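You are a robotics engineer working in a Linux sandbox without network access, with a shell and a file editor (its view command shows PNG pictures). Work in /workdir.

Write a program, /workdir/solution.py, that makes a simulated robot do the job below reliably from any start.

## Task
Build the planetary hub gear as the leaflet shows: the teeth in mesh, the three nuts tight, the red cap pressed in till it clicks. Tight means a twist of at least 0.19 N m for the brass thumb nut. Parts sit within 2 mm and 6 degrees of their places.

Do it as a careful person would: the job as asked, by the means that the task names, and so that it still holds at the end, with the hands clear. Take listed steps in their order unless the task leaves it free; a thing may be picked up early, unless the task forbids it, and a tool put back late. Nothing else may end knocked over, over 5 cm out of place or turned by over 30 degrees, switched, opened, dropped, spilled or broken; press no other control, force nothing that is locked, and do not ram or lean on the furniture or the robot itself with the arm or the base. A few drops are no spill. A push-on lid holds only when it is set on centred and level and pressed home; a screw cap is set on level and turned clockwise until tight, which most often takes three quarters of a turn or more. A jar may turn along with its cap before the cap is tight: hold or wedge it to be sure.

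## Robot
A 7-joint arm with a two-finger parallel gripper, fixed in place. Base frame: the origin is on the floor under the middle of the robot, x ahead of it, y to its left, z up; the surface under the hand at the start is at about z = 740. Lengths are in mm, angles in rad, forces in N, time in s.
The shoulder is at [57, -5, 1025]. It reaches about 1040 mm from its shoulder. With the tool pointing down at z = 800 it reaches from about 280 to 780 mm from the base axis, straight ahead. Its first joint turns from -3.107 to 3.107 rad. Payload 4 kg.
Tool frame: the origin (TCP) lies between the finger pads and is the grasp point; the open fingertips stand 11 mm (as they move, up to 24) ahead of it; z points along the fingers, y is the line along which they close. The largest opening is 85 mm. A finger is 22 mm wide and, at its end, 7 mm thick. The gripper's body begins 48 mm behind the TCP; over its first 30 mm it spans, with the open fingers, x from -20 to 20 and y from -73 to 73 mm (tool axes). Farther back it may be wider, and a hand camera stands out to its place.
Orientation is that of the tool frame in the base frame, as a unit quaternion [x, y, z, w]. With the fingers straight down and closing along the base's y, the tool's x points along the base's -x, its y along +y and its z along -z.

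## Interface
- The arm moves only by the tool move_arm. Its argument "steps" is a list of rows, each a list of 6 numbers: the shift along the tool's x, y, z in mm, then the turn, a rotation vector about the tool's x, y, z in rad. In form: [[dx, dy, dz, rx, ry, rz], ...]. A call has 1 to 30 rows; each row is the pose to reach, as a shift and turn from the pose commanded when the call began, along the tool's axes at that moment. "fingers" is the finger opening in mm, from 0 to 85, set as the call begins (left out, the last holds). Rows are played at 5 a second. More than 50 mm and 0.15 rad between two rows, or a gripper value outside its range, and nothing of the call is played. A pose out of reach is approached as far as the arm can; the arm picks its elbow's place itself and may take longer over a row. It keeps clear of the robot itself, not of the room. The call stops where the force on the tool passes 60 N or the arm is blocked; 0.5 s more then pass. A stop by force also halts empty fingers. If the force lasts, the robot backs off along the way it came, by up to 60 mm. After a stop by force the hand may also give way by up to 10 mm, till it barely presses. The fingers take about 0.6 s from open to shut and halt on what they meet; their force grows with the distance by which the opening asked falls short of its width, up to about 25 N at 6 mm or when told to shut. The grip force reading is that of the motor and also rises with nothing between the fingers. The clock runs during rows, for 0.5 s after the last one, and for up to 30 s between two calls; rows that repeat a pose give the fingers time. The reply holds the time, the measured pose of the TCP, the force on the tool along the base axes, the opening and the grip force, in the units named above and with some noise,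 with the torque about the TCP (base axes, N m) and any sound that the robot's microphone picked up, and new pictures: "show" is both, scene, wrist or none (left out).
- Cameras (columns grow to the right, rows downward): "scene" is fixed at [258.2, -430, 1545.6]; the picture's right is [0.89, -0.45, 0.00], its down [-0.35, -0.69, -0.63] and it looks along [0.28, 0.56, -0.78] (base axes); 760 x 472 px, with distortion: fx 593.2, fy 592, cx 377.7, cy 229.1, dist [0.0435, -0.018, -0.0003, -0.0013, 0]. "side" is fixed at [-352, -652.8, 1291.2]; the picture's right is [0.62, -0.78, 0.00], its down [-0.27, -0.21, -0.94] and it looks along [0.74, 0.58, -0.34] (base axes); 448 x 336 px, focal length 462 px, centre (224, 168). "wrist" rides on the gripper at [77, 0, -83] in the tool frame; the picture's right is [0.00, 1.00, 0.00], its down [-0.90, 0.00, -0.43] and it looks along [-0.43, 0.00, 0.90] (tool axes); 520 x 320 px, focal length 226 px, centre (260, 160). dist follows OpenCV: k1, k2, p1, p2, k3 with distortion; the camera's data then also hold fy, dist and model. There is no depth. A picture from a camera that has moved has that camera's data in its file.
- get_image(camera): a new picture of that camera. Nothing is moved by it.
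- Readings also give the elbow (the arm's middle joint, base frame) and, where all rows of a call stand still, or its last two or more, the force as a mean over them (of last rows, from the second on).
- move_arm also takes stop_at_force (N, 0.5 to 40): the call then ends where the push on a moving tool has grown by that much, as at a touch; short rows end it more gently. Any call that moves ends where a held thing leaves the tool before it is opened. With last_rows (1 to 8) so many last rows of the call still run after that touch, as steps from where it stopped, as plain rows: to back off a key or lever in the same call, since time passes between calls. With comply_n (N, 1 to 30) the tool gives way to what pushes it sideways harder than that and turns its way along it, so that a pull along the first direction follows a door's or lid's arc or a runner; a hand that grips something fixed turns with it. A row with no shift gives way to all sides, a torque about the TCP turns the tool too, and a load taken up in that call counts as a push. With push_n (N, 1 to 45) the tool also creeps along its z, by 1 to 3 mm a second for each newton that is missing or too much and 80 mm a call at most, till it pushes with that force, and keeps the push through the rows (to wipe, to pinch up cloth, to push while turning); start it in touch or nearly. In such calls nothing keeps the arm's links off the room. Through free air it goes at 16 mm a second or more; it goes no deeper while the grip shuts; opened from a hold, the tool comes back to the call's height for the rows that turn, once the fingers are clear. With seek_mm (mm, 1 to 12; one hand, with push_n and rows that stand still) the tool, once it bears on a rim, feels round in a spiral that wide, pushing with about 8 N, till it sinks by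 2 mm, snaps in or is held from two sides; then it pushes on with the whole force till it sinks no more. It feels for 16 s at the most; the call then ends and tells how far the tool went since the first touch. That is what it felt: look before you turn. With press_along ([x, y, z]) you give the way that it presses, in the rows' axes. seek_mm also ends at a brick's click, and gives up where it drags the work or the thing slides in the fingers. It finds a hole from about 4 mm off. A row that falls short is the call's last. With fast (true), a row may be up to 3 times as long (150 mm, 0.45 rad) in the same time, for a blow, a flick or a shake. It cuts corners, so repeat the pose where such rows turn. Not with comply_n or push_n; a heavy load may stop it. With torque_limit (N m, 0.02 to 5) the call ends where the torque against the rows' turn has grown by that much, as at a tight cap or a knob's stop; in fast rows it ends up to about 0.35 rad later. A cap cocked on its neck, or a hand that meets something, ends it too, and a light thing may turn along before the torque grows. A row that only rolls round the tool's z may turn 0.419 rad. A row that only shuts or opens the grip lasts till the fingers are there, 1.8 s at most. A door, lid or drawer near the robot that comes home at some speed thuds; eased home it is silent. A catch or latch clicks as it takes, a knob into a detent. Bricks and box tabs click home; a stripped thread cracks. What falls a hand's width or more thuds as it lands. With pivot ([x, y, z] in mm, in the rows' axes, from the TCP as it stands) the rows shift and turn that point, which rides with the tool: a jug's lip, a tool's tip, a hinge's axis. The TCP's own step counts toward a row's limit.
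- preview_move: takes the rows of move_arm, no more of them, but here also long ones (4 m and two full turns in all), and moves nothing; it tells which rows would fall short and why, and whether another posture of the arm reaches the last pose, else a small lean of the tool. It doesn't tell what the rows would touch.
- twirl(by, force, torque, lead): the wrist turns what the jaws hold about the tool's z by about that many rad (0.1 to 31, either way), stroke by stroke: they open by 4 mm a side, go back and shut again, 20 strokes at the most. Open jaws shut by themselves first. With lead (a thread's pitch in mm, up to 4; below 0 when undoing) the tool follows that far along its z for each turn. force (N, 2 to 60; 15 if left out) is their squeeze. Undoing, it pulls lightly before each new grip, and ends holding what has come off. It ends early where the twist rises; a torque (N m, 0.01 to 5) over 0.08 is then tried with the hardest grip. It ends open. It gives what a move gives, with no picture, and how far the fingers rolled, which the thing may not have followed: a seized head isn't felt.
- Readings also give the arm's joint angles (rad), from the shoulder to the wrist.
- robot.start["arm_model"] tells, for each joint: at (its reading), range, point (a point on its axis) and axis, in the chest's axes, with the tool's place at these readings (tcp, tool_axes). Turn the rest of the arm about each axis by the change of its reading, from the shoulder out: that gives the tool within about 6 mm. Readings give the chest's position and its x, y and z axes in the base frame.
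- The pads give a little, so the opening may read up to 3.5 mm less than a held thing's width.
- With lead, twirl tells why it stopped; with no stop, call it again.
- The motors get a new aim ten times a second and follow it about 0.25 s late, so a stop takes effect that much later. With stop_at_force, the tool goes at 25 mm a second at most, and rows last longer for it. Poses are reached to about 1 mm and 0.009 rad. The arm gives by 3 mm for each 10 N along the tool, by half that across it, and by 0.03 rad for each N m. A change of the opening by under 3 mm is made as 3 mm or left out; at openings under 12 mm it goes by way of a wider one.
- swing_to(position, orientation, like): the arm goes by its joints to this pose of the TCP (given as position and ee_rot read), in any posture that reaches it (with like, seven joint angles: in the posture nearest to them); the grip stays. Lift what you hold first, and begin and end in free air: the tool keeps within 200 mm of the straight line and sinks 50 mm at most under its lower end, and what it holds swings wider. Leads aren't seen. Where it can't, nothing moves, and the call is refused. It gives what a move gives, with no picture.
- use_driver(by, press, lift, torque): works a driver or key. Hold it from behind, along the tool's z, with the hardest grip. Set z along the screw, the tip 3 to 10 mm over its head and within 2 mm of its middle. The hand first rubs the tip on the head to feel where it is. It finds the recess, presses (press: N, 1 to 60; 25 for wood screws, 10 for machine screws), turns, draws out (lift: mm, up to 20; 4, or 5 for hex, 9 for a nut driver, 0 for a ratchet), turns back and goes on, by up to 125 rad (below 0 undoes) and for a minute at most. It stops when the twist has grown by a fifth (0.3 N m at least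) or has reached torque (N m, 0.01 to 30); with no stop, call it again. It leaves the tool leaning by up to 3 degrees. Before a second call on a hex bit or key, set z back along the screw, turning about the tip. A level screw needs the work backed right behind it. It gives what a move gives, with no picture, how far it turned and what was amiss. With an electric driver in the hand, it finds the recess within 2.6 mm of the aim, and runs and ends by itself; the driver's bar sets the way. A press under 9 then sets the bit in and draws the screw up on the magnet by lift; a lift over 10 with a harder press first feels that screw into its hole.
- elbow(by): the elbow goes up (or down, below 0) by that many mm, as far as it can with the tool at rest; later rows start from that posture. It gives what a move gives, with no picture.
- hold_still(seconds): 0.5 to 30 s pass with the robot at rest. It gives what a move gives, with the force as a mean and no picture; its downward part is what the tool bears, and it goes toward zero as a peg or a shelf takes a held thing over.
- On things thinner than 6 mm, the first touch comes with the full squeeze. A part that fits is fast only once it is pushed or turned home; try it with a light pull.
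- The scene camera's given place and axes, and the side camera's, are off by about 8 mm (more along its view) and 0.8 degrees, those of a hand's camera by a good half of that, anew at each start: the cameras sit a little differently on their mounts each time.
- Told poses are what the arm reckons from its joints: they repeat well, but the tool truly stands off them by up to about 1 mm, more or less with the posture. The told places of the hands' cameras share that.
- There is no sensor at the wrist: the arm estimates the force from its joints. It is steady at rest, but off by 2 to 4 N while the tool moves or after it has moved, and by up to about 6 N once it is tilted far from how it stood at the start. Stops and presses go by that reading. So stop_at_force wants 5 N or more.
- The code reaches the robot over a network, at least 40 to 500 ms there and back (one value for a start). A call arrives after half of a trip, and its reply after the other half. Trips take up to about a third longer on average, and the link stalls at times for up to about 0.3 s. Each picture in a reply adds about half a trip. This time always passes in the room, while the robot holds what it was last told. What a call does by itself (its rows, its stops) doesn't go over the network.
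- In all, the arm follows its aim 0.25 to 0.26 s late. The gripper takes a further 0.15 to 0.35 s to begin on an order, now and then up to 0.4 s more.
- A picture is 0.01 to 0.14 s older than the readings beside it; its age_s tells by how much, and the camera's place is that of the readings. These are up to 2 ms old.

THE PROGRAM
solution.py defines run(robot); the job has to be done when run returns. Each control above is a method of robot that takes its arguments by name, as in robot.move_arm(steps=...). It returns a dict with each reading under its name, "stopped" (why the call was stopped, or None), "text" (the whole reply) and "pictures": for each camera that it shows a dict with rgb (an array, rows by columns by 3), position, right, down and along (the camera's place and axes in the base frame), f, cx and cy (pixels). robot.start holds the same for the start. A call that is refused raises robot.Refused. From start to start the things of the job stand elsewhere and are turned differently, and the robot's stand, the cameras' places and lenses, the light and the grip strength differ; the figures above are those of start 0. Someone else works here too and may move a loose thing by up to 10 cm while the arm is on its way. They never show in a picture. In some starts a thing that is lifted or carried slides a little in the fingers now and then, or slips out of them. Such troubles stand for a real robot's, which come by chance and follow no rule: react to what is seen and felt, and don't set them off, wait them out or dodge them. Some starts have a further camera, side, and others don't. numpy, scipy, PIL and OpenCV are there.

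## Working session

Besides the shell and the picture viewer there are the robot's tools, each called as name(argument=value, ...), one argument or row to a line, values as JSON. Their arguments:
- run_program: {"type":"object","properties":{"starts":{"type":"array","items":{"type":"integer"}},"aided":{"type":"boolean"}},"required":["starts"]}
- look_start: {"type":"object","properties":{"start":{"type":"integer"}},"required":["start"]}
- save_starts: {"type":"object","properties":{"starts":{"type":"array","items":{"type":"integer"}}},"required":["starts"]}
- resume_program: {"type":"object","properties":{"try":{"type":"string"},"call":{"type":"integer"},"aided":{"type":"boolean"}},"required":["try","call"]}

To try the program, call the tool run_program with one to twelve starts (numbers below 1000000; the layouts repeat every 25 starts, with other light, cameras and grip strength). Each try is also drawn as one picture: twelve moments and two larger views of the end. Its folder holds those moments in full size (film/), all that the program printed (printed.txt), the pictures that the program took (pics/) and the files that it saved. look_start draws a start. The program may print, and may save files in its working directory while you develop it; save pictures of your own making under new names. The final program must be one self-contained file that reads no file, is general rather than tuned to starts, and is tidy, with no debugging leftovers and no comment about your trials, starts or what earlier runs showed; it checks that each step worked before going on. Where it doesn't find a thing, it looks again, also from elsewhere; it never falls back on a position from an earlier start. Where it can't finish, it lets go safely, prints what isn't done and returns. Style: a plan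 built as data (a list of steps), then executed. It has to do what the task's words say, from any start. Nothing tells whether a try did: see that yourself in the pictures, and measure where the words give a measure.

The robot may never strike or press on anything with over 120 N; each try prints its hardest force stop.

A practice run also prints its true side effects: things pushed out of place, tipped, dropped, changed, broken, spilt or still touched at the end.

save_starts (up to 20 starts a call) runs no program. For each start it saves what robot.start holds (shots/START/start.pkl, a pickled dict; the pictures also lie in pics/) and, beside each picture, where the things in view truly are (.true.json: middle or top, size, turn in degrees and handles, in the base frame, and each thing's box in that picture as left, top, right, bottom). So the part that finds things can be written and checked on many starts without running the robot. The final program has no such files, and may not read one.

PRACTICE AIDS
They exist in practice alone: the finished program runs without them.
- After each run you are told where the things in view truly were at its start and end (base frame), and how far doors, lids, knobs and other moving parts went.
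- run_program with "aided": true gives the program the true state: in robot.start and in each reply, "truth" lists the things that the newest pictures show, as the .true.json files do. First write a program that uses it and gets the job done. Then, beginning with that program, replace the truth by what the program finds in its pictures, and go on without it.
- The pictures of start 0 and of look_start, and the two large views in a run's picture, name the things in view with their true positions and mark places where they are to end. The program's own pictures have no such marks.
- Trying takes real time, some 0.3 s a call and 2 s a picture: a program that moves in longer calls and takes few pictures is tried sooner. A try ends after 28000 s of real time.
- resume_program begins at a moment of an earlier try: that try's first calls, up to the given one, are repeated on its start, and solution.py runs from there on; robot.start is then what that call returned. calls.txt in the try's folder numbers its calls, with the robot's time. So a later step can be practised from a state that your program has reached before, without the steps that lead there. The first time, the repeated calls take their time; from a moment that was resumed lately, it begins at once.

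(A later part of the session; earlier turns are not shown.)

run_program(
  starts=[0],
  aided=true,
)

```text
start 0: the program ran to its end; ended at 69 s after 79 calls; force stops 0; side effects: none; picture: runs/002_start0/film.png
truly, at the start (base frame, mm): planet carrier middle [511.0, 132.0, 768.0], turned -166.0 degrees; black ring gear middle [698.0, 246.0, 749.0], turned 121.0 degrees; planet pin middle [528.0, 345.0, 766.0], turned -94.0 degrees; planet gear middle [641.0, -91.0, 752.0], turned 18.0 degrees; planet pin middle [526.0, 301.0, 766.0], turned -94.0 degrees; planet gear middle [396.0, -101.0, 752.0], turned 76.0 degrees; planet pin middle [523.0, 258.0, 766.0], turned -94.0 degrees; planet gear middle [749.0, 79.0, 752.0], turned -56.0 degrees; bronze thrust washer middle [552.0, -5.0, 756.0], turned -97.0 degrees; bronze thrust washer middle [547.0, -51.0, 756.0], turned -97.0 degrees; bronze thrust washer middle [541.0, -96.0, 756.0], turned -97.0 degrees; bronze thrust washer middle [535.0, -142.0, 756.0], turned -97.0 degrees; sun gear middle [460.0, -47.0, 752.0], turned -65.0 degrees; blue carrier cover middle [538.0, 534.0, 749.0], turned 93.0 degrees; brass thumb nut middle [366.0, 42.0, 751.0], turned -156.0 degrees; brass thumb nut middle [611.0, -243.0, 751.0], turned -176.0 degrees
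truly, at the end (base frame, mm): planet carrier middle [511.0, 132.0, 768.0], turned -166.0 degrees; black ring gear middle [698.0, 246.0, 749.0], turned 121.0 degrees; planet pin middle [528.0, 345.0, 766.0], turned -94.0 degrees; planet gear middle [641.0, -91.0, 752.0], turned 18.0 degrees; planet pin middle [526.0, 301.0, 766.0], turned -94.0 degrees; planet gear middle [396.0, -101.0, 752.0], turned 76.0 degrees; planet pin middle [523.0, 258.0, 766.0], turned -94.0 degrees; planet gear middle [749.0, 79.0, 752.0], turned -56.0 degrees; bronze thrust washer middle [552.0, -5.0, 756.0], turned -97.0 degrees; bronze thrust washer middle [547.0, -51.0, 756.0], turned -97.0 degrees; bronze thrust washer middle [541.0, -96.0, 756.0], turned -97.0 degrees; bronze thrust washer middle [535.0, -142.0, 756.0], turned -97.0 degrees; sun gear middle [460.0, -47.0, 752.0], turned -65.0 degrees; blue carrier cover middle [538.0, 534.0, 749.0], turned 93.0 degrees; brass thumb nut middle [366.0, 42.0, 751.0], turned -156.0 degrees; brass thumb nut middle [611.0, -243.0, 751.0], turned -176.0 degrees
.1  0.8] [ 0.002 -0.006 -0.004] None 23.7 [0.5, 0.8, -0.4]
go [551. 132. 830.] err [-1.8 -0.7  0.1] [0.004 0.008 0.006] None 25.4 [1.6, 0.0, -0.2]
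go [511. 132. 830.] err [0.7 0.5 0. ] [-0.004 -0.002 -0.002] None 26.6 [1.0, -0.3, -1.0]
go [471. 132. 830.] err [ 0.5 -0.6 -0.2] [-0.004 -0.002 -0.002] None 27.9 [1.6, 0.1, -1.5]
go [738. 246. 830.] err [-1.  -0.2 -1.4] [ 0.002  0.002 -0.002] None 30.9 [2.1, 0.6, -0.8]
go [698. 246. 830.] err [0.7 0.2 0.2] [0.    0.    0.006] None 32.6 [1.2, -0.8, -0.8]
go [658. 246. 830.] err [-0.5 -0.5  0.7] [ 0.002 -0.002 -0.002] None 34.0 [0.6, 0.4, -0.4]
go [566. 301. 830.] err [0.3 0.6 0.2] [ 0.002 -0.002 -0.002] None 35.5 [0.0, -0.9, 0.7]
go [526. 301. 830.] err [ 0.   0.2 -0.4] [-0.002  0.002 -0.002] None 36.8 [1.3, 0.3, -0.8]
go [486. 301. 830.] err [0.4 0.2 0.5] [-0.004  0.002 -0.002] None 38.2 [2.4, -0.7, -0.6]
go [578. 534. 830.] err [ -6.7 -18.   -2.2] [ 0.    -0.002  0.008] None 40.8 [0.9, 0.7, -1.5]
go [538. 534. 830.] err [ 0.2 -0.5  1.1] [ 0.    -0.002  0.   ] None 42.2 [1.2, -0.9, 0.5]
go [498. 534. 830.] err [0.1 0.2 0. ] [ 0.    -0.004  0.   ] None 43.5 [1.3, -0.1, 0.2]
go [587. -51. 830.] err [ 1.4 -0.2 -0.7] [ 0.002  0.006 -0.002] None 47.5 [0.6, -1.5, 0.0]
go [547. -51. 830.] err [-0.1  0.8  0.8] [ 0.002  0.    -0.002] None 48.8 [1.4, 0.4, -0.8]
go [507. -51. 830.] err [-0.4 -0.8 -0.7] [-0.004 -0.004  0.   ] None 49.9 [0.4, 0.4, -1.0]
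go [500. -47. 830.] err [0.6 0.5 0.6] [0.004 0.002 0.   ] None 51.1 [1.5, -0.2, -0.2]
go [460. -47. 830.] err [-0.4 -0.2 -0.3] [-0.004 -0.002 -0.002] None 52.4 [0.8, -0.4, 0.4]
go [420. -47. 830.] err [ 0.1  0.5 -0.1] [0.002 0.004 0.008] None 53.7 [0.7, 0.4, -0.8]
go [ 436. -101.  830.] err [ 0.3 -0.6  0.4] [-0.002  0.004 -0.002] None 55.1 [0.6, 0.9, -0.5]
go [ 396. -101.  830.] err [0.4 0.4 0.1] [ 0.006 -0.006 -0.002] None 56.4 [1.0, -0.7, -0.2]
go [ 356. -101.  830.] err [-0.3  0.2 -0.5] [-0.006  0.    -0.004] None 57.8 [1.0, 0.2, -0.8]
go [406.  42. 830.] err [ 0.9  0.3 -0.4] [0.    0.002 0.   ] None 59.5 [0.7, 0.3, -0.1]
go [366.  42. 830.] err [ 0.3 -0.6  0.1] [-0.002  0.     0.   ] None 60.8 [0.8, -0.1, -1.3]
go [326.  42. 830.] err [-0.9  0.1  0.1] [-0.002  0.     0.   ] None 62.2 [1.1, -0.9, -0.9]
go [787. -91. 830.] err [-19.2   4.2   1. ] [0.006 0.    0.008] None 66.2 [-0.1, 0.7, -0.7]
go [747. -91. 830.] err [-0.4 -0.3 -0.2] [ 0.    -0.004 -0.002] None 67.6 [1.7, -1.3, -0.3]
go [707. -91. 830.] err [-0.6  0.2  0.6] [ 0.     0.002 -0.002] None 68.8 [1.7, 0.0, 0.5]
```

```bash
cd /workdir; ls runs runs/002_start0 runs/002_start0/pics | head -100; head -50 runs/002_start0/printed.txt | cut -c1-600; head -5 runs/002_start0/calls.txt
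```

```text
runs:
002_start0

runs/002_start0:
calls.txt
film
film.png
log.pkl
pics
printed.txt
solution.py

runs/002_start0/pics:
000_scene.json
000_scene.png
000_side.json
000_side.png
000_wrist.json
000_wrist.png
002_wrist.json
002_wrist.png
004_wrist.json
004_wrist.png
007_wrist.json
007_wrist.png
009_wrist.json
009_wrist.png
011_wrist.json
011_wrist.png
013_wrist.json
013_wrist.png
016_wrist.json
016_wrist.png
018_wrist.json
018_wrist.png
020_wrist.json
020_wrist.png
023_wrist.json
023_wrist.png
025_wrist.json
025_wrist.png
027_wrist.json
027_wrist.png
031_wrist.json
031_wrist.png
033_wrist.json
033_wrist.png
035_wrist.json
035_wrist.png
038_wrist.json
038_wrist.png
040_wrist.json
040_wrist.png
042_wrist.json
042_wrist.png
044_wrist.json
044_wrist.png
047_wrist.json
047_wrist.png
049_wrist.json
049_wrist.png
051_wrist.json
051_wrist.png
054_wrist.json
054_wrist.png
056_wrist.json
056_wrist.png
059_wrist.json
059_wrist.png
061_wrist.json
061_wrist.png
063_wrist.json
063_wrist.png
065_wrist.json
065_wrist.png
067_wrist.json
067_wrist.png
070_wrist.json
070_wrist.png
072_wrist.json
072_wrist.png
074_wrist.json
074_wrist.png
077_wrist.json
077_wrist.png
079_wrist.json
079_wrist.png
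081_wrist.json
081_wrist.png
083_wrist.json
083_wrist.png
086_wrist.json
086_wrist.png
088_wrist.json
088_wrist.png
090_wrist.json
090_wrist.png
go [ 860.   -12.8 1021.7] err [-0.2  0.7 -0.8] [-0.002 -0.     0.001] None 3.0 [1.5, -0.7, -1.2]
go [ 862.8   87.2 1021.7] err [0.5 0.1 0.8] [-0.002 -0.003  0.001] None 4.5 [2.2, -0.2, 0.0]
go [ 865.6  187.2 1021.7] err [-0.2  0.2 -1.2] [ 0.005  0.002 -0.004] None 6.2 [2.7, -1.4, -0.9]
go [ 868.4  287.2 1021.7] err [-0.2 -0.3  1.1] [-0.002  0.002  0.001] None 7.9 [2.6, -1.6, -1.9]
go [843.6 287.2 945.7] err [ 0.6 -0.5 -0.3] [-0.002  0.002  0.001] None 9.5 [2.8, -2.2, -0.5]
go [840.8 187.2 945.7] err [-0.9  0.3 -0. ] [ 0.002 -0.003 -0.001] None 11.0 [2.3, -2.1, -0.7]
go [838.   87.2 945.7] err [-0.3  0.   0.6] [ 0.002 -0.003 -0.001] None 12.7 [2.2, -1.0, -1.4]
go [835.2 -12.8 945.7] err [ 0.1  0.2 -0.7] [-0.001  0.006  0.003] None 14.4 [1.8, -0.6, -1.2]
go [815.  -12.8 884. ] err [ 0.5 -0.2 -0.4] [ 0.    -0.003  0.   ] None 16.0 [2.9, -1.8, 1.0]
go [817.8  87.2 884. ] err [0.4 0.  0. ] [ 0.002 -0.001 -0.001] None 17.7 [2.6, -1.4, -0.8]
go [820.6 187.2 884. ] err [-0.2  0.3  0.3] [-0.002 -0.003  0.001] None 19.2 [2.5, -1.7, -1.6]
go [823.4 287.2 884. ] err [-0.5  0.1 -0.6] [-0.002  0.004  0.001] None 20.9 [2.5, -1.2, -0.8]
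t: 20.9
position: [822.9, 287.3, 883.4]
ee_rot: [0.0, 0.921, 0.001, 0.389]
contact_force: [2.5, -1.2, -0.8]
ft_torque: [0.11, 0.37, 0.01]
finger_gap: 85.3
gripper_force: 0.0
joint angles: [0.272, 1.021, -0.475, 1.15, 1.398, 0.663, 1.728]
elbow: [406.1, 89.9, 1246.8]
joints allow a turn about the tool's z of: [6.283, -1.222]
chest position: [0.0, 0.0, 1024.8]
chest axes: [[1.0, 0.0001, 0.0], [-0.0001, 1.0, 0.0], [0.0, 0.0, 1.0]]
taken
dict_keys(['stopped', 'text', 'taken', 'truth', 'pictures'])
go [ 550.  130. 1000.] err [ 0.4 -0.1  0.8] [ 0.002 -0.006 -0.004] None 23.7 [0.5, 0.8, -0.4]
go [551. 132. 830.] err [-1.8 -0.7  0.1] [0.004 0.008 0.006] None 25.4 [1.6, 0.0, -0.2]
go [511. 132. 830.] err [0.7 0.5 0. ] [-0.004 -0.002 -0.002] None 26.6 [1.0, -0.3, -1.0]
go [471. 132. 830.] err [ 0.5 -0.6 -0.2] [-0.004 -0.002 -0.002] None 27.9 [1.6, 0.1, -1.5]
go [738. 246. 830.] err [-1.  -0.2 -1.4] [ 0.002  0.002 -0.002] None 30.9 [2.1, 0.6, -0.8]
go [698. 246. 830.] err [0.7 0.2 0.2] [0.    0.    0.006] None 32.6 [1.2, -0.8, -0.8]
go [658. 246. 830.] err [-0.5 -0.5  0.7] [ 0.002 -0.002 -0.002] None 34.0 [0.6, 0.4, -0.4]
go [566. 301. 830.] err [0.3 0.6 0.2] [ 0.002 -0.002 -0.002] None 35.5 [0.0, -0.9, 0.7]
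go [526. 301. 830.] err [ 0.   0.2 -0.4] [-0.002  0.002 -0.002] None 36.8 [1.3, 0.3, -0.8]
go [486. 301. 830.] err [0.4 0.2 0.5] [-0.004  0.002 -0.002] None 38.2 [2.4, -0.7, -0.6]
go [578. 534. 830.] err [ -6.7 -18.   -2.2] [ 0.    -0.002  0.008] None 40.8 [0.9, 0.7, -1.5]
go [538. 534. 830.] err [ 0.2 -0.5  1.1] [ 0.    -0.002  0.   ] None 42.2 [1.2, -0.9, 0.5]
go [498. 534. 830.] err [0.1 0.2 0. ] [ 0.    -0.004  0.   ] None 43.5 [1.3, -0.1, 0.2]
go [587. -51. 830.] err [ 1.4 -0.2 -0.7] [ 0.002  0.006 -0.002] None 47.5 [0.6, -1.5, 0.0]
go [547. -51. 830.] err [-0.1  0.8  0.8] [ 0.002  0.    -0.002] None 48.8 [1.4, 0.4, -0.8]
go [507. -51. 830.] err [-0.4 -0.8 -0.7] [-0.004 -0.004  0.   ] None 49.9 [0.4, 0.4, -1.0]
go [500. -47. 830.] err [0.6 0.5 0.6] [0.004 0.002 0.   ] None 51.1 [1.5, -0.2, -0.2]
go [460. -47. 830.] err [-0.4 -0.2 -0.3] [-0.004 -0.002 -0.002] None 52.4 [0.8, -0.4, 0.4]
go [420. -47. 830.] err [ 0.1  0.5 -0.1] [0.002 0.004 0.008] None 53.7 [0.7, 0.4, -0.8]
go [ 436. -101.  830.] err [ 0.3 -0.6  0.4] [-0.002  0.004 -0.002] None 55.1 [0.6, 0.9, -0.5]
go [ 396. -101.  830.] err [0.4 0.4 0.1] [ 0.006 -0.006 -0.002] None 56.4 [1.0, -0.7, -0.2]
go [ 356. -101.  830.] err [-0.3  0.2 -0.5] [-0.006  0.    -0.004] None 57.8 [1.0, 0.2, -0.8]
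go [406.  42. 830.] err [ 0.9  0.3 -0.4] [0.    0.002 0.   ] None 59.5 [0.7, 0.3, -0.1]
go [366.  42. 830.] err [ 0.3 -0.6  0.1] [-0.002  0.     0.   ] None 60.8 [0.8, -0.1, -1.3]
1 3.0 s move_arm
2 3.1 s get_image
3 4.5 s move_arm
4 4.6 s get_image
5 6.2 s move_arm
```

View /workdir/runs/002_start0/film.png

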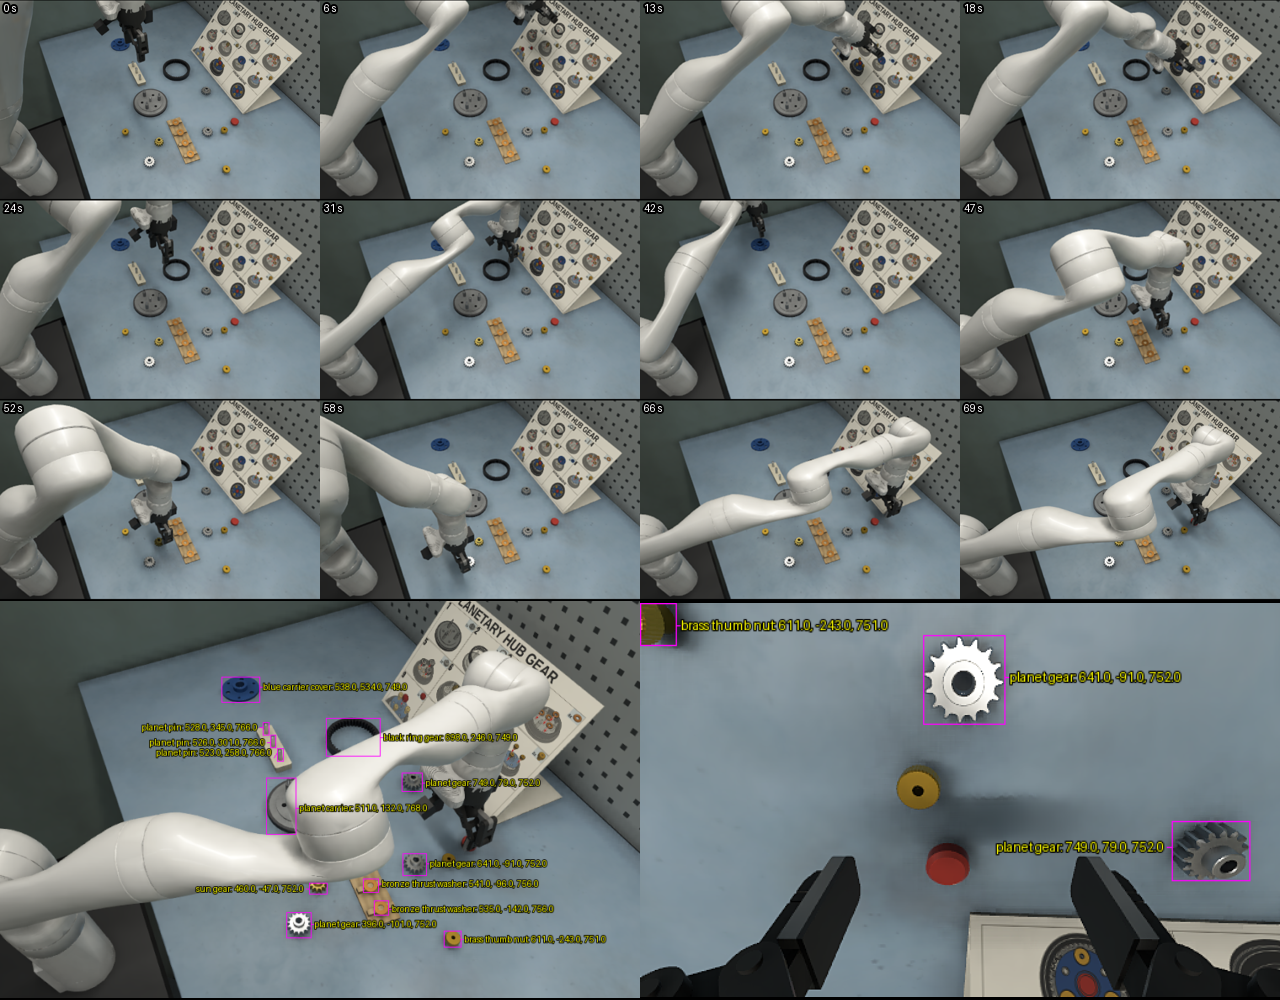

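```bash
cd /workdir; python3 -c "
import pickle,cv2,numpy as np
L=pickle.load(open('runs/002_start0/log.pkl','rb'))
D={t:r['pictures']['wrist']['rgb'][...,::-1] for t,r in L}
print(list(D))
for h in (250,170,105):
    ims=[cv2.resize(D[f'leaf{h}_{y}'][::-1,::-1][60:,60:460],None,fx=2,fy=2,interpolation=cv2.INTER_CUBIC) for y in (150,50,-50,-150)]
    cv2.imwrite(f'tmp/leaf{h}.png',np.vstack([np.hstack(ims[:2]),np.hstack(ims[2:])]))
names=['carrier','ring','pins','cover','wash','sun','planet','nut','cap']
for j in range(3):
    cv2.imwrite(f'tmp/parts{j}.png',np.vstack([np.hstack([D[n+str(k)] for k in range(3)]) for n in names[3*j:3*j+3]]))
"
```

```text
['leaf250_-150', 'leaf250_-50', 'leaf250_50', 'leaf250_150', 'leaf170_150', 'leaf170_50', 'leaf170_-50', 'leaf170_-150', 'leaf105_-150', 'leaf105_-50', 'leaf105_50', 'leaf105_150', 'carrier0', 'carrier1', 'carrier2', 'ring0', 'ring1', 'ring2', 'pins0', 'pins1', 'pins2', 'cover0', 'cover1', 'cover2', 'wash0', 'wash1', 'wash2', 'sun0', 'sun1', 'sun2', 'planet0', 'planet1', 'planet2', 'nut0', 'nut1', 'nut2', 'cap0', 'cap1', 'cap2']
```

View /workdir/tmp/leaf250.png

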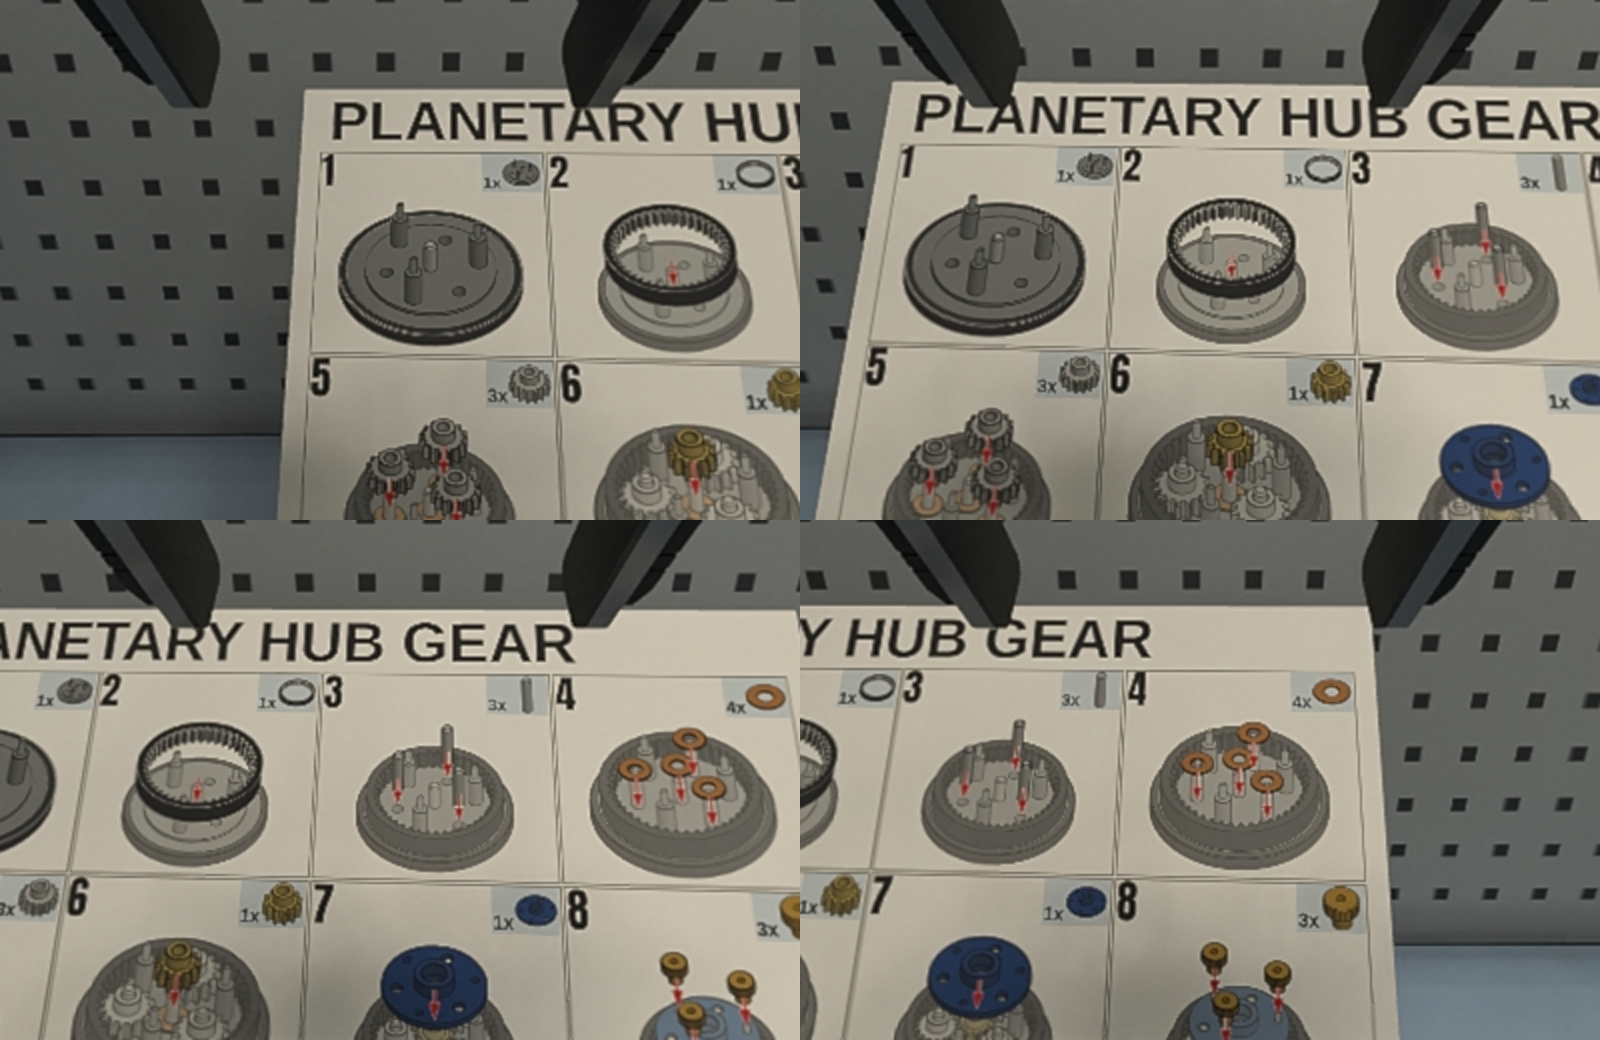

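View /workdir/tmp/leaf170.png

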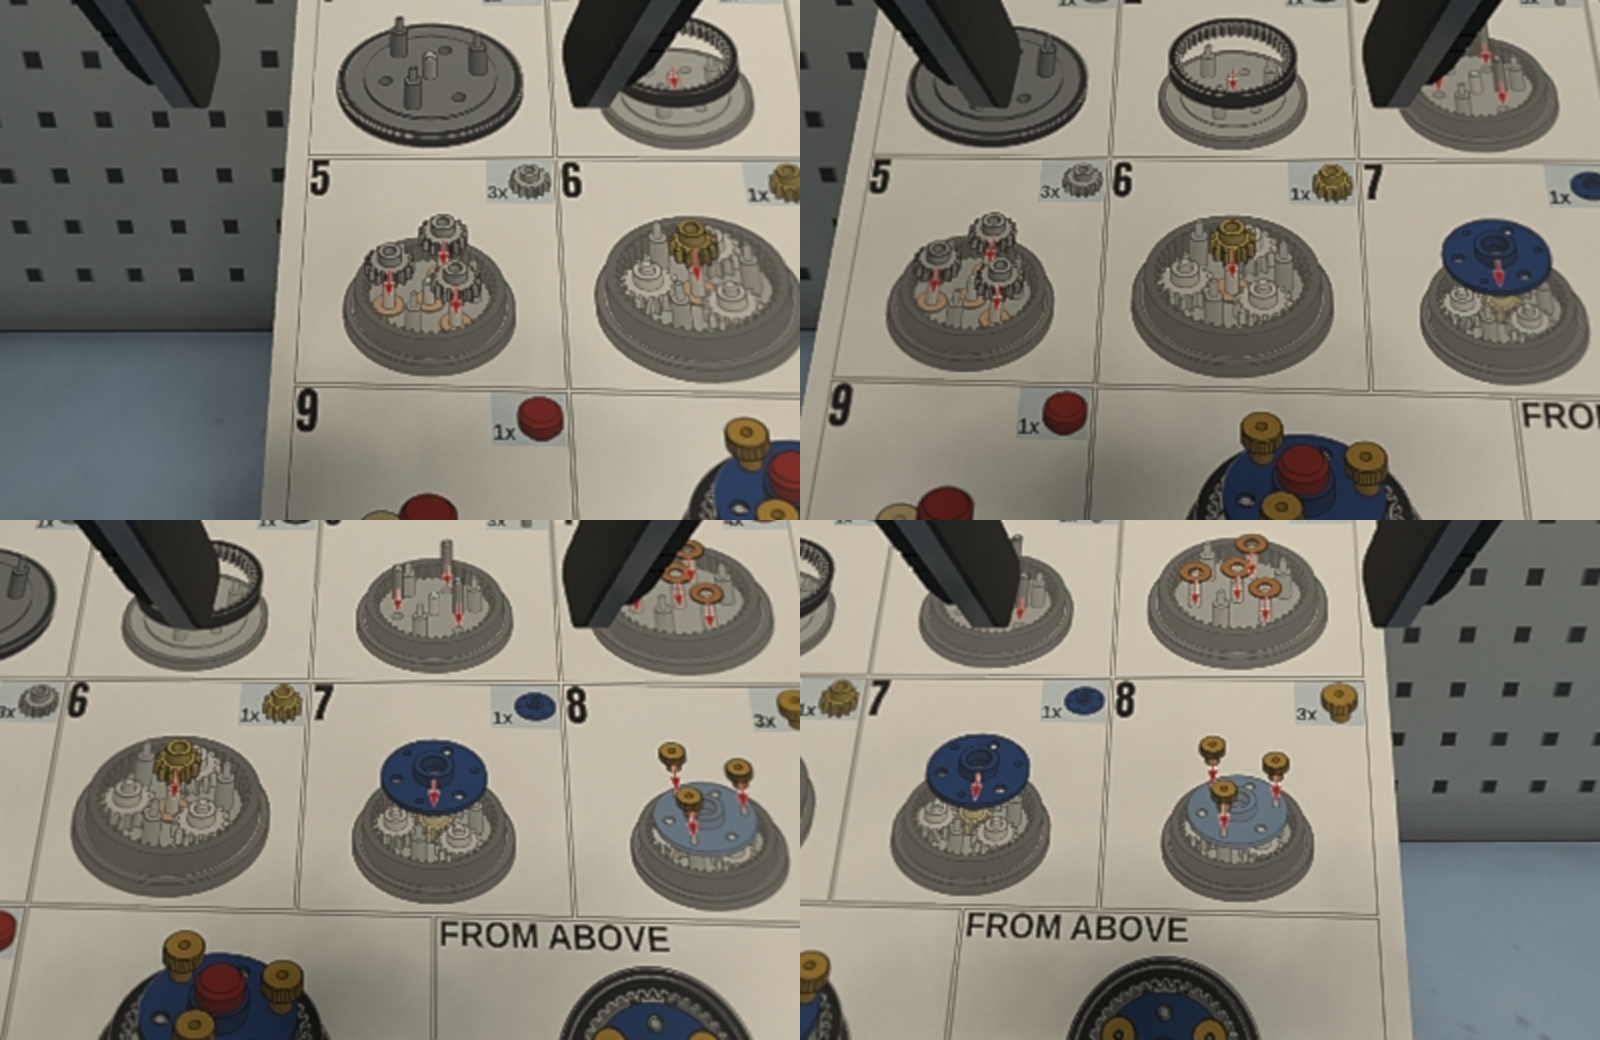

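View /workdir/tmp/leaf105.png

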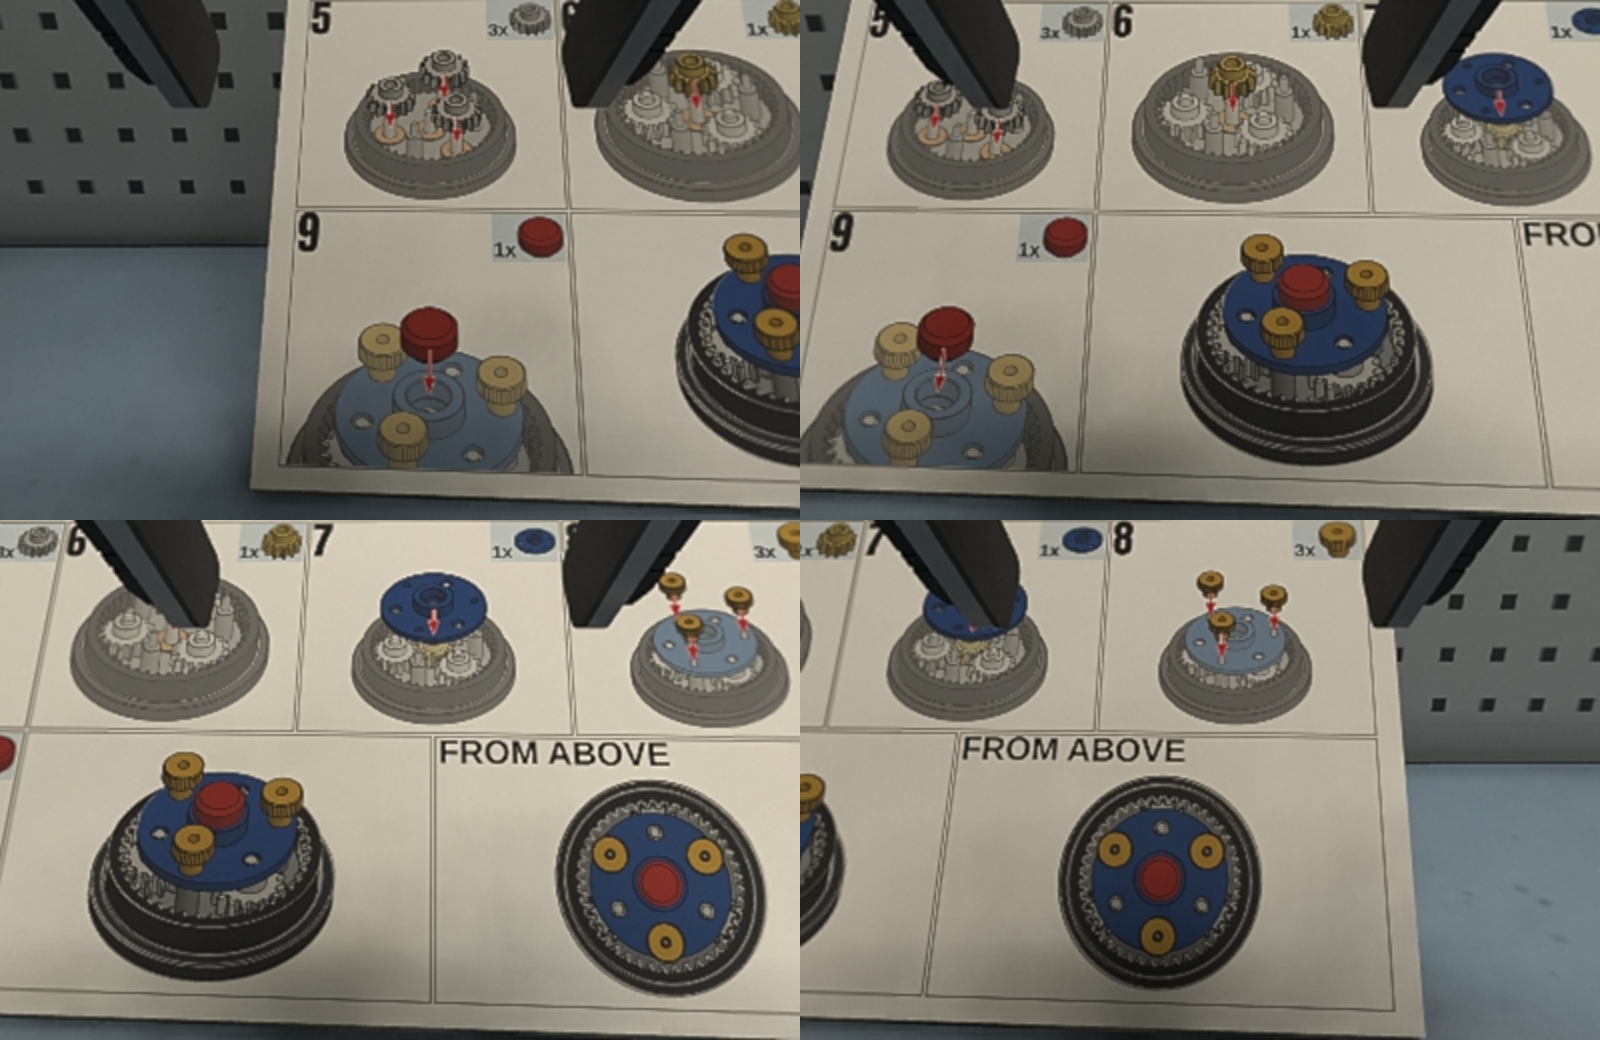

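View /workdir/tmp/parts0.png

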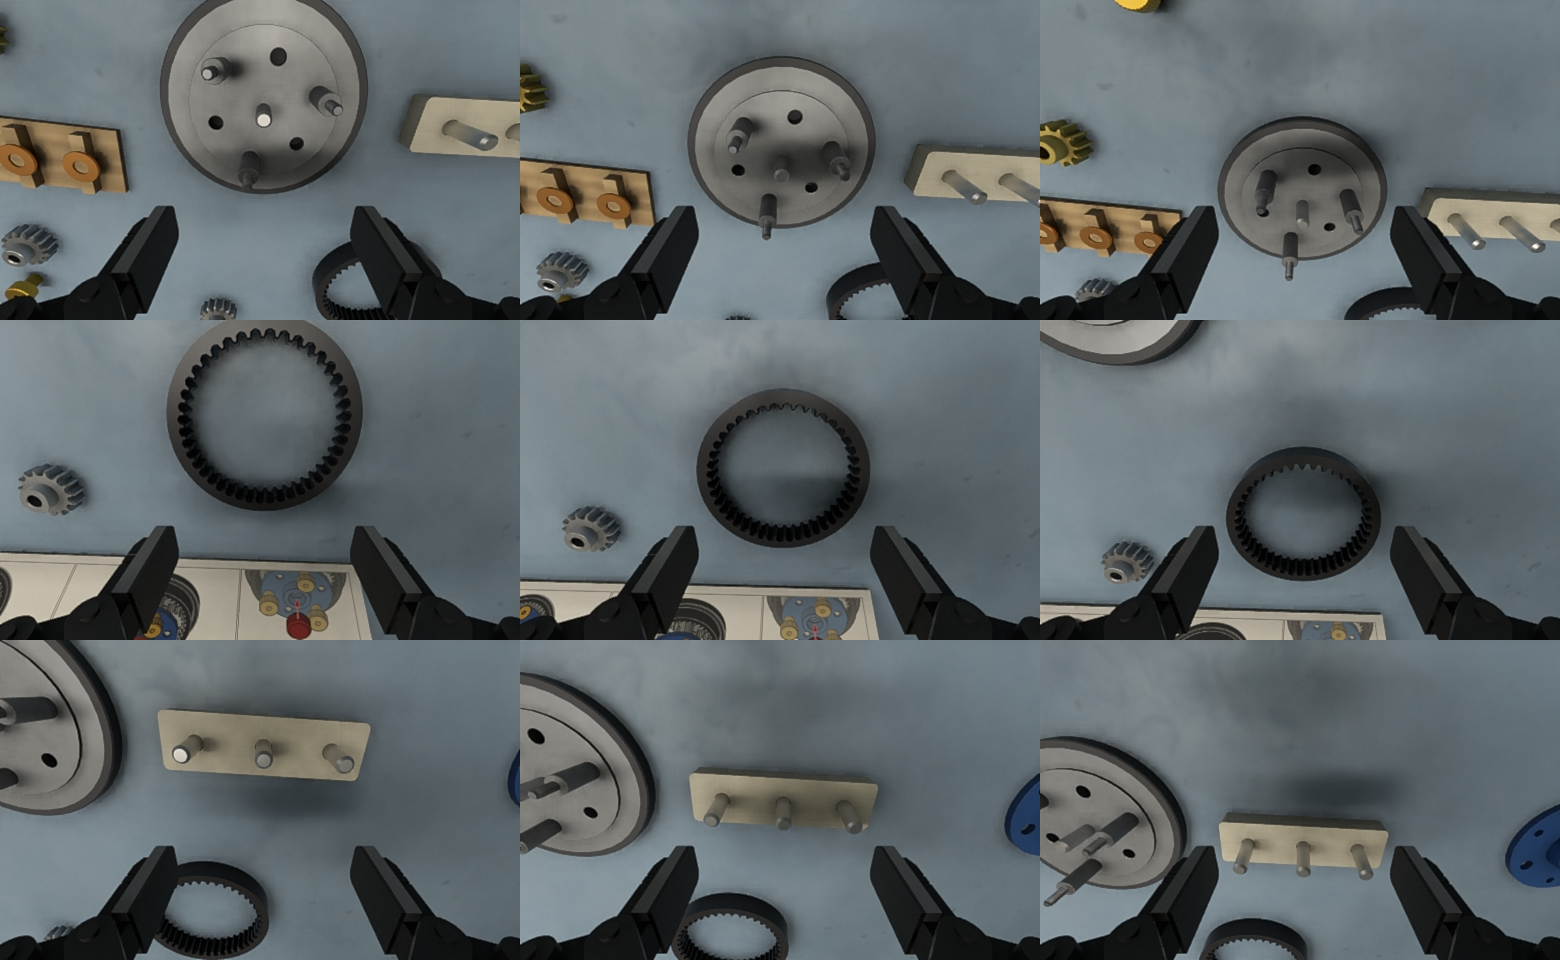

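View /workdir/tmp/parts1.png

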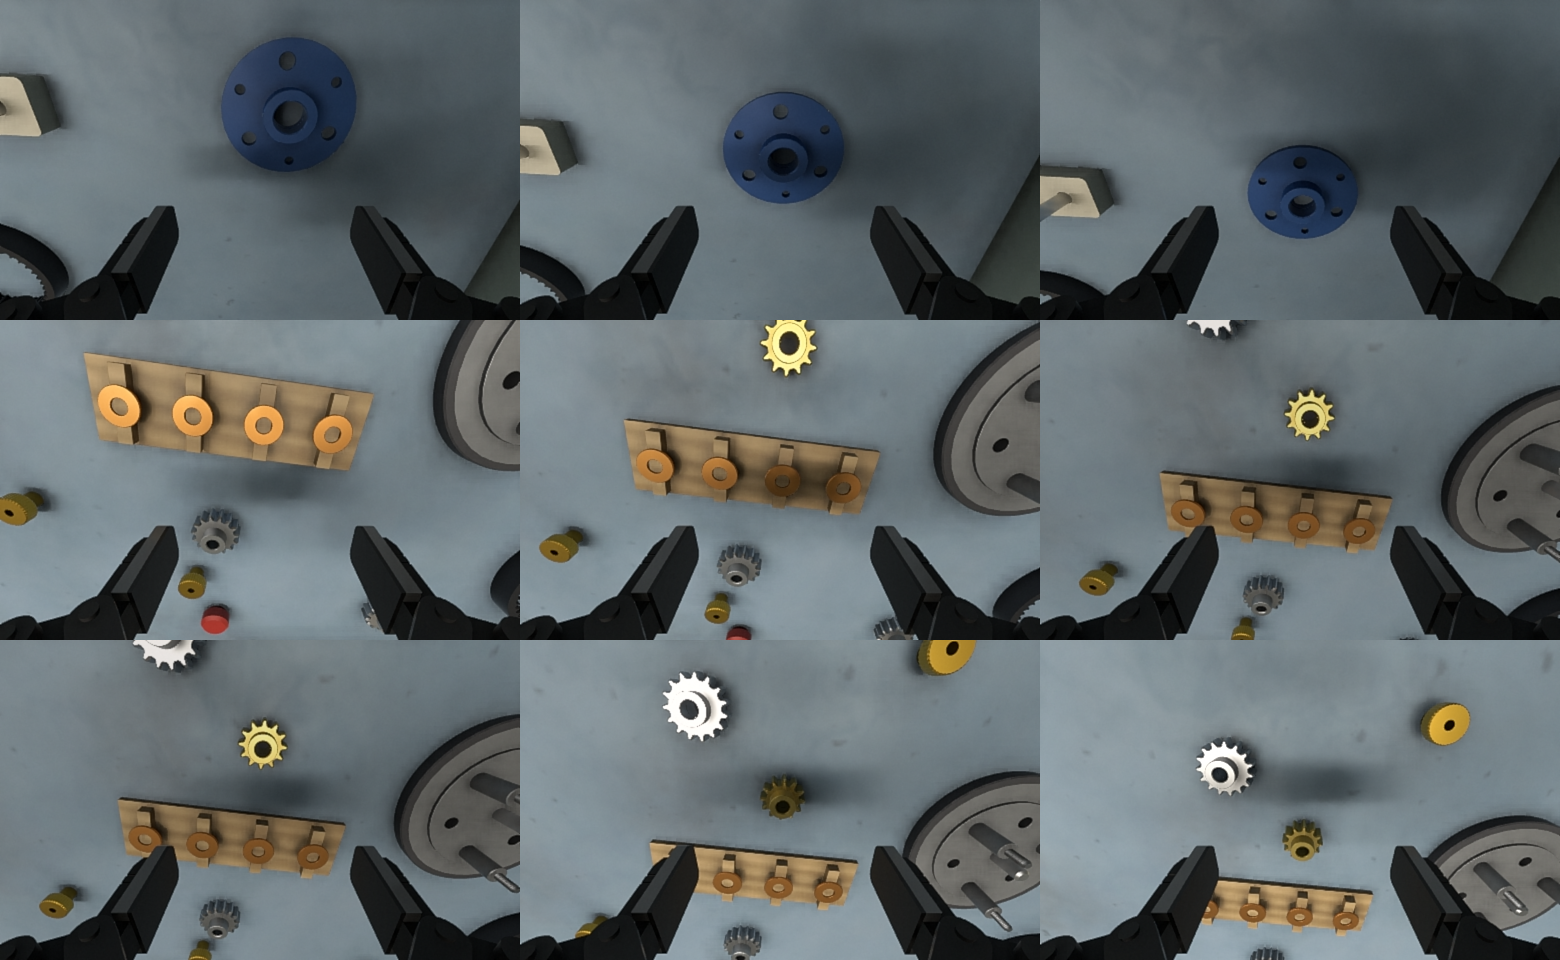

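```bash
cd /workdir; cat > solution.py <<'E'
import numpy as np, pickle
from scipy.spatial.transform import Rotation as Ro, Slerp
CAM_P=np.array([77,0,-83.]); CAM_A=np.array([-0.4306,0,0.9025])
DOWN=np.array([[-1,0,0],[0,1,0],[0,0,-1.]])
def ori(yaw=0,tilt=0): return Ro.from_euler('z',yaw,degrees=True).as_matrix()@Ro.from_euler('y',-tilt,degrees=True).as_matrix()@DOWN
class Arm:
    def __init__(s,robot):
        s.r=robot; s.take(robot.start); s.log=[]; s.cp,s.cR=s.p,s.R
    def take(s,rep):
        s.rep=rep; s.p=np.array(rep['position'],float); s.R=Ro.from_quat(rep['ee_rot']).as_matrix()
    def go(s,p,R,v=40,quiet=False,**kw):
        p=np.array(p,float)
        d=s.cR.T@(p-s.cp); w=Ro.from_matrix(s.cR.T@R).as_rotvec()
        n=int(max(1,np.ceil(np.linalg.norm(d)/v),np.ceil(np.linalg.norm(w)/0.13)))
        n=min(n,28)
        rows=[list(d*k/n)+list(w*k/n) for k in range(1,n+1)]
        rows.append(rows[-1])
        s.take(s.r.move_arm(steps=rows,**kw))
        s.cp,s.cR=p,R
        if s.rep['stopped']: s.cp,s.cR=s.p,s.R
        print('go',p.round(1),'err',(s.p-p).round(1),Ro.from_matrix(R.T@s.R).as_rotvec().round(3),s.rep['stopped'],s.rep['t'],s.rep['contact_force'],s.rep['finger_gap'])
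    def shot(s,tag):
        s.take(s.r.hold_still(seconds=0.5))
        rep=s.r.get_image(camera='wrist')
        s.log.append((tag,s.rep,rep['pictures']['wrist']))
def run(robot):
    a=Arm(robot)
    c=np.array([511,132,0.])
    for yaw in (0,45,90,45,0,-45,-90,-45,0):
        R=ori(yaw)
        a.go(c+[0,0,825]+R@[-30,0,0],R); a.shot(f'cal{yaw}')
    for tilt in (20,40):
        R=ori(0,tilt); a.go(c+[0,0,825],R); a.shot(f'caltilt{tilt}')
    a.go(c+[0,0,850],DOWN)
    for dx,dy in ((0,80),(0,-80),(-40,0)):
        a.go(c+[dx,dy,850],DOWN); a.shot(f'calt{dx}_{dy}')
    a.go(c+[77,0,815],DOWN); a.shot('carrier_top')
    for name,c,z,zt in [('ring',(698,246),780,795),('pins',(526,301),808,815),('cover',(538,534),780,795),('wash',(547,-51),780,795),('sun',(460,-47),780,795),('planet',(396,-101),780,795),('nut',(366,42),780,795),('cap',(747,-91),780,795)]:
        c=np.array([c[0],c[1],0.])
        a.go([a.cp[0],a.cp[1],860],DOWN)
        dx={'ring':40,'cover':30,'cap':20}.get(name,70)
        a.go(c+[dx,0,860],DOWN)
        a.go(c+[dx,0,z],DOWN); a.shot(name+'_top')
        a.go(c+[0,0,z],DOWN); a.shot(name+'_mid')
        a.go(c+[20,0,zt+10],ori(0,40)); a.shot(name+'_side')
    a.go([600,-170,860],DOWN)
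    a.go([430,270,860],DOWN)
    for k in range(3):
        for d in ([0.3,0,0],[0,0.3,0],[0,0,0.3]):
            a.go(a.cp+d,DOWN)
    for g in (85,60,40,26,20,10,0):
        a.go([430,270,772],DOWN,fingers=g); a.go([430,270,772],DOWN); a.shot(f'fing{g}')
        a.go([430,270,745],DOWN,v=1,stop_at_force=6)
        print(a.rep['text'].replace('\n',' | ')[:330])
        a.take(a.r.hold_still(seconds=0.5)); print(a.rep['position'],a.rep['contact_force'])
    a.go([430,270,850],DOWN)
    pickle.dump(a.log,open('log.pkl','wb'))
E
```

```text
(no output)
```

run_program(
  starts=[0],
  aided=true,
)

```text
start 0: the program ran to its end; ended at 218 s after 188 calls; force stops 1, the hardest at 62 N; side effects: none; picture: runs/003_start0/film.png
truly, at the start (base frame, mm): planet carrier middle [511.0, 132.0, 768.0], turned -166.0 degrees; black ring gear middle [698.0, 246.0, 749.0], turned 121.0 degrees; planet pin middle [528.0, 345.0, 766.0], turned -94.0 degrees; planet gear middle [641.0, -91.0, 752.0], turned 18.0 degrees; planet pin middle [526.0, 301.0, 766.0], turned -94.0 degrees; planet gear middle [396.0, -101.0, 752.0], turned 76.0 degrees; planet pin middle [523.0, 258.0, 766.0], turned -94.0 degrees; planet gear middle [749.0, 79.0, 752.0], turned -56.0 degrees; bronze thrust washer middle [552.0, -5.0, 756.0], turned -97.0 degrees; bronze thrust washer middle [547.0, -51.0, 756.0], turned -97.0 degrees; bronze thrust washer middle [541.0, -96.0, 756.0], turned -97.0 degrees; bronze thrust washer middle [535.0, -142.0, 756.0], turned -97.0 degrees; sun gear middle [460.0, -47.0, 752.0], turned -65.0 degrees; blue carrier cover middle [538.0, 534.0, 749.0], turned 93.0 degrees; brass thumb nut middle [366.0, 42.0, 751.0], turned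 -156.0 degrees; brass thumb nut middle [611.0, -243.0, 751.0], turned -176.0 degrees
truly, at the end (base frame, mm): planet carrier middle [511.0, 132.0, 768.0], turned -166.0 degrees; black ring gear middle [678.0, 166.0, 749.0], turned 123.0 degrees; planet pin middle [528.0, 345.0, 766.0], turned -94.0 degrees; planet gear middle [721.0, -51.0, 752.0], turned 87.0 degrees; planet pin middle [526.0, 301.0, 766.0], turned -94.0 degrees; planet gear middle [396.0, -101.0, 752.0], turned 76.0 degrees; planet pin middle [523.0, 258.0, 766.0], turned -94.0 degrees; planet gear middle [749.0, 79.0, 752.0], turned -56.0 degrees; bronze thrust washer middle [593.0, -52.0, 756.0], turned -52.0 degrees; bronze thrust washer middle [622.0, -86.0, 756.0], turned -52.0 degrees; bronze thrust washer middle [721.0, -146.0, 741.0], turned -170.0 degrees; bronze thrust washer middle [676.0, -158.0, 756.0], turned -41.0 degrees; sun gear middle [460.0, -47.0, 752.0], turned -65.0 degrees; blue carrier cover middle [538.0, 534.0, 749.0], turned 93.0 degrees; brass thumb nut middle [366.0, 42.0, 751.0], turned -156.0 degrees; brass thumb nut middle [611.0, -243.0, 751.0], turned -176.0 degrees
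 270. 772.] err [ 0.2  0.4 -0.5] [0.002 0.    0.006] None 195.7 [2.1, 0.7, -2.8] 20.3
go [430. 270. 772.] err [ 0.1  0.4 -0.7] [0.002 0.    0.006] None 196.7 [2.0, 0.7, -2.8] 20.3
go [430. 270. 745.] err [ 0.4  0.2 19.1] [0.002 0.    0.006] stopped in row 11: the force on the tool changed by as much as was asked; the commanded pose now lies on the row's line, as far along as the tool got 200.7 [1.0, 0.6, 0.2] 20.3
t: 200.7 | position: [430.4, 270.2, 764.1] | ee_rot: [0.003, 1.0, -0.001, 0.0] | contact_force: [1.0, 0.6, 0.2] | ft_torque: [-0.27, 0.05, -0.05] | finger_gap: 20.3 | gripper_force: 0.1 | joint angles: [-0.019, 1.152, -1.183, 1.785, 1.206, 1.136, 1.536] | elbow: [442.1, -15.9, 1200.8] | joints allow a turn about the tool's z of:
[430.5, 270.3, 764.1] [1.1, 0.7, -0.1]
go [430. 270. 772.] err [-0.2  0.1 -0.4] [-0.006 -0.004  0.006] None 203.3 [0.0, -0.1, -1.1] 10.4
go [430. 270. 772.] err [-0.2  0.1 -0.4] [-0.006 -0.004  0.006] None 204.3 [-0.1, -0.1, -1.1] 10.4
go [430. 270. 745.] err [-0.3 -0.1 19.1] [-0.006 -0.004  0.006] stopped in row 12: the force on the tool changed by as much as was asked; the commanded pose now lies on the row's line, as far along as the tool got 208.5 [1.7, 0.1, -0.3] 10.4
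t: 208.5 | position: [429.7, 269.9, 764.1] | ee_rot: [0.003, 1.0, 0.003, 0.002] | contact_force: [1.7, 0.1, -0.3] | ft_torque: [0.06, 0.17, -0.09] | finger_gap: 10.4 | gripper_force: 0.1 | joint angles: [-0.023, 1.147, -1.182, 1.794, 1.208, 1.122, 1.531] | elbow: [440.9, -18.2, 1203.0] | joints allow a turn about the tool's z of
[430.0, 269.9, 764.1] [2.1, 0.1, -0.8]
go [430. 270. 772.] err [-0.5 -0.5  0.4] [-0.002  0.006 -0.004] None 210.6 [-0.2, -0.9, -1.0] 0.0
go [430. 270. 772.] err [-0.5 -0.4  0.4] [-0.002  0.006 -0.004] None 211.6 [-0.3, -0.8, -1.0] 0.0
go [430. 270. 745.] err [-0.2  0.  19. ] [-0.002  0.006 -0.004] stopped in row 11: the force on the tool changed by as much as was asked; the commanded pose now lies on the row's line, as far along as the tool got 215.7 [0.6, -0.6, 1.1] 0.0
t: 215.7 | position: [429.8, 270.0, 764.0] | ee_rot: [-0.002, 1.0, 0.001, -0.003] | contact_force: [0.6, -0.6, 1.1] | ft_torque: [0.09, 0.05, -0.04] | finger_gap: 0.0 | gripper_force: 18.4 | joint angles: [-0.019, 1.148, -1.178, 1.785, 1.197, 1.127, 1.55] | elbow: [441.0, -16.8, 1202.1] | joints allow a turn about the tool's z o
[429.8, 270.1, 764.0] [0.7, -0.5, 1.0]
go [430. 270. 850.] err [-0.4  0.2 -0.2] [ 0.    -0.006 -0.004] None 218.2 [0.7, 1.7, -0.8] 0.0
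```

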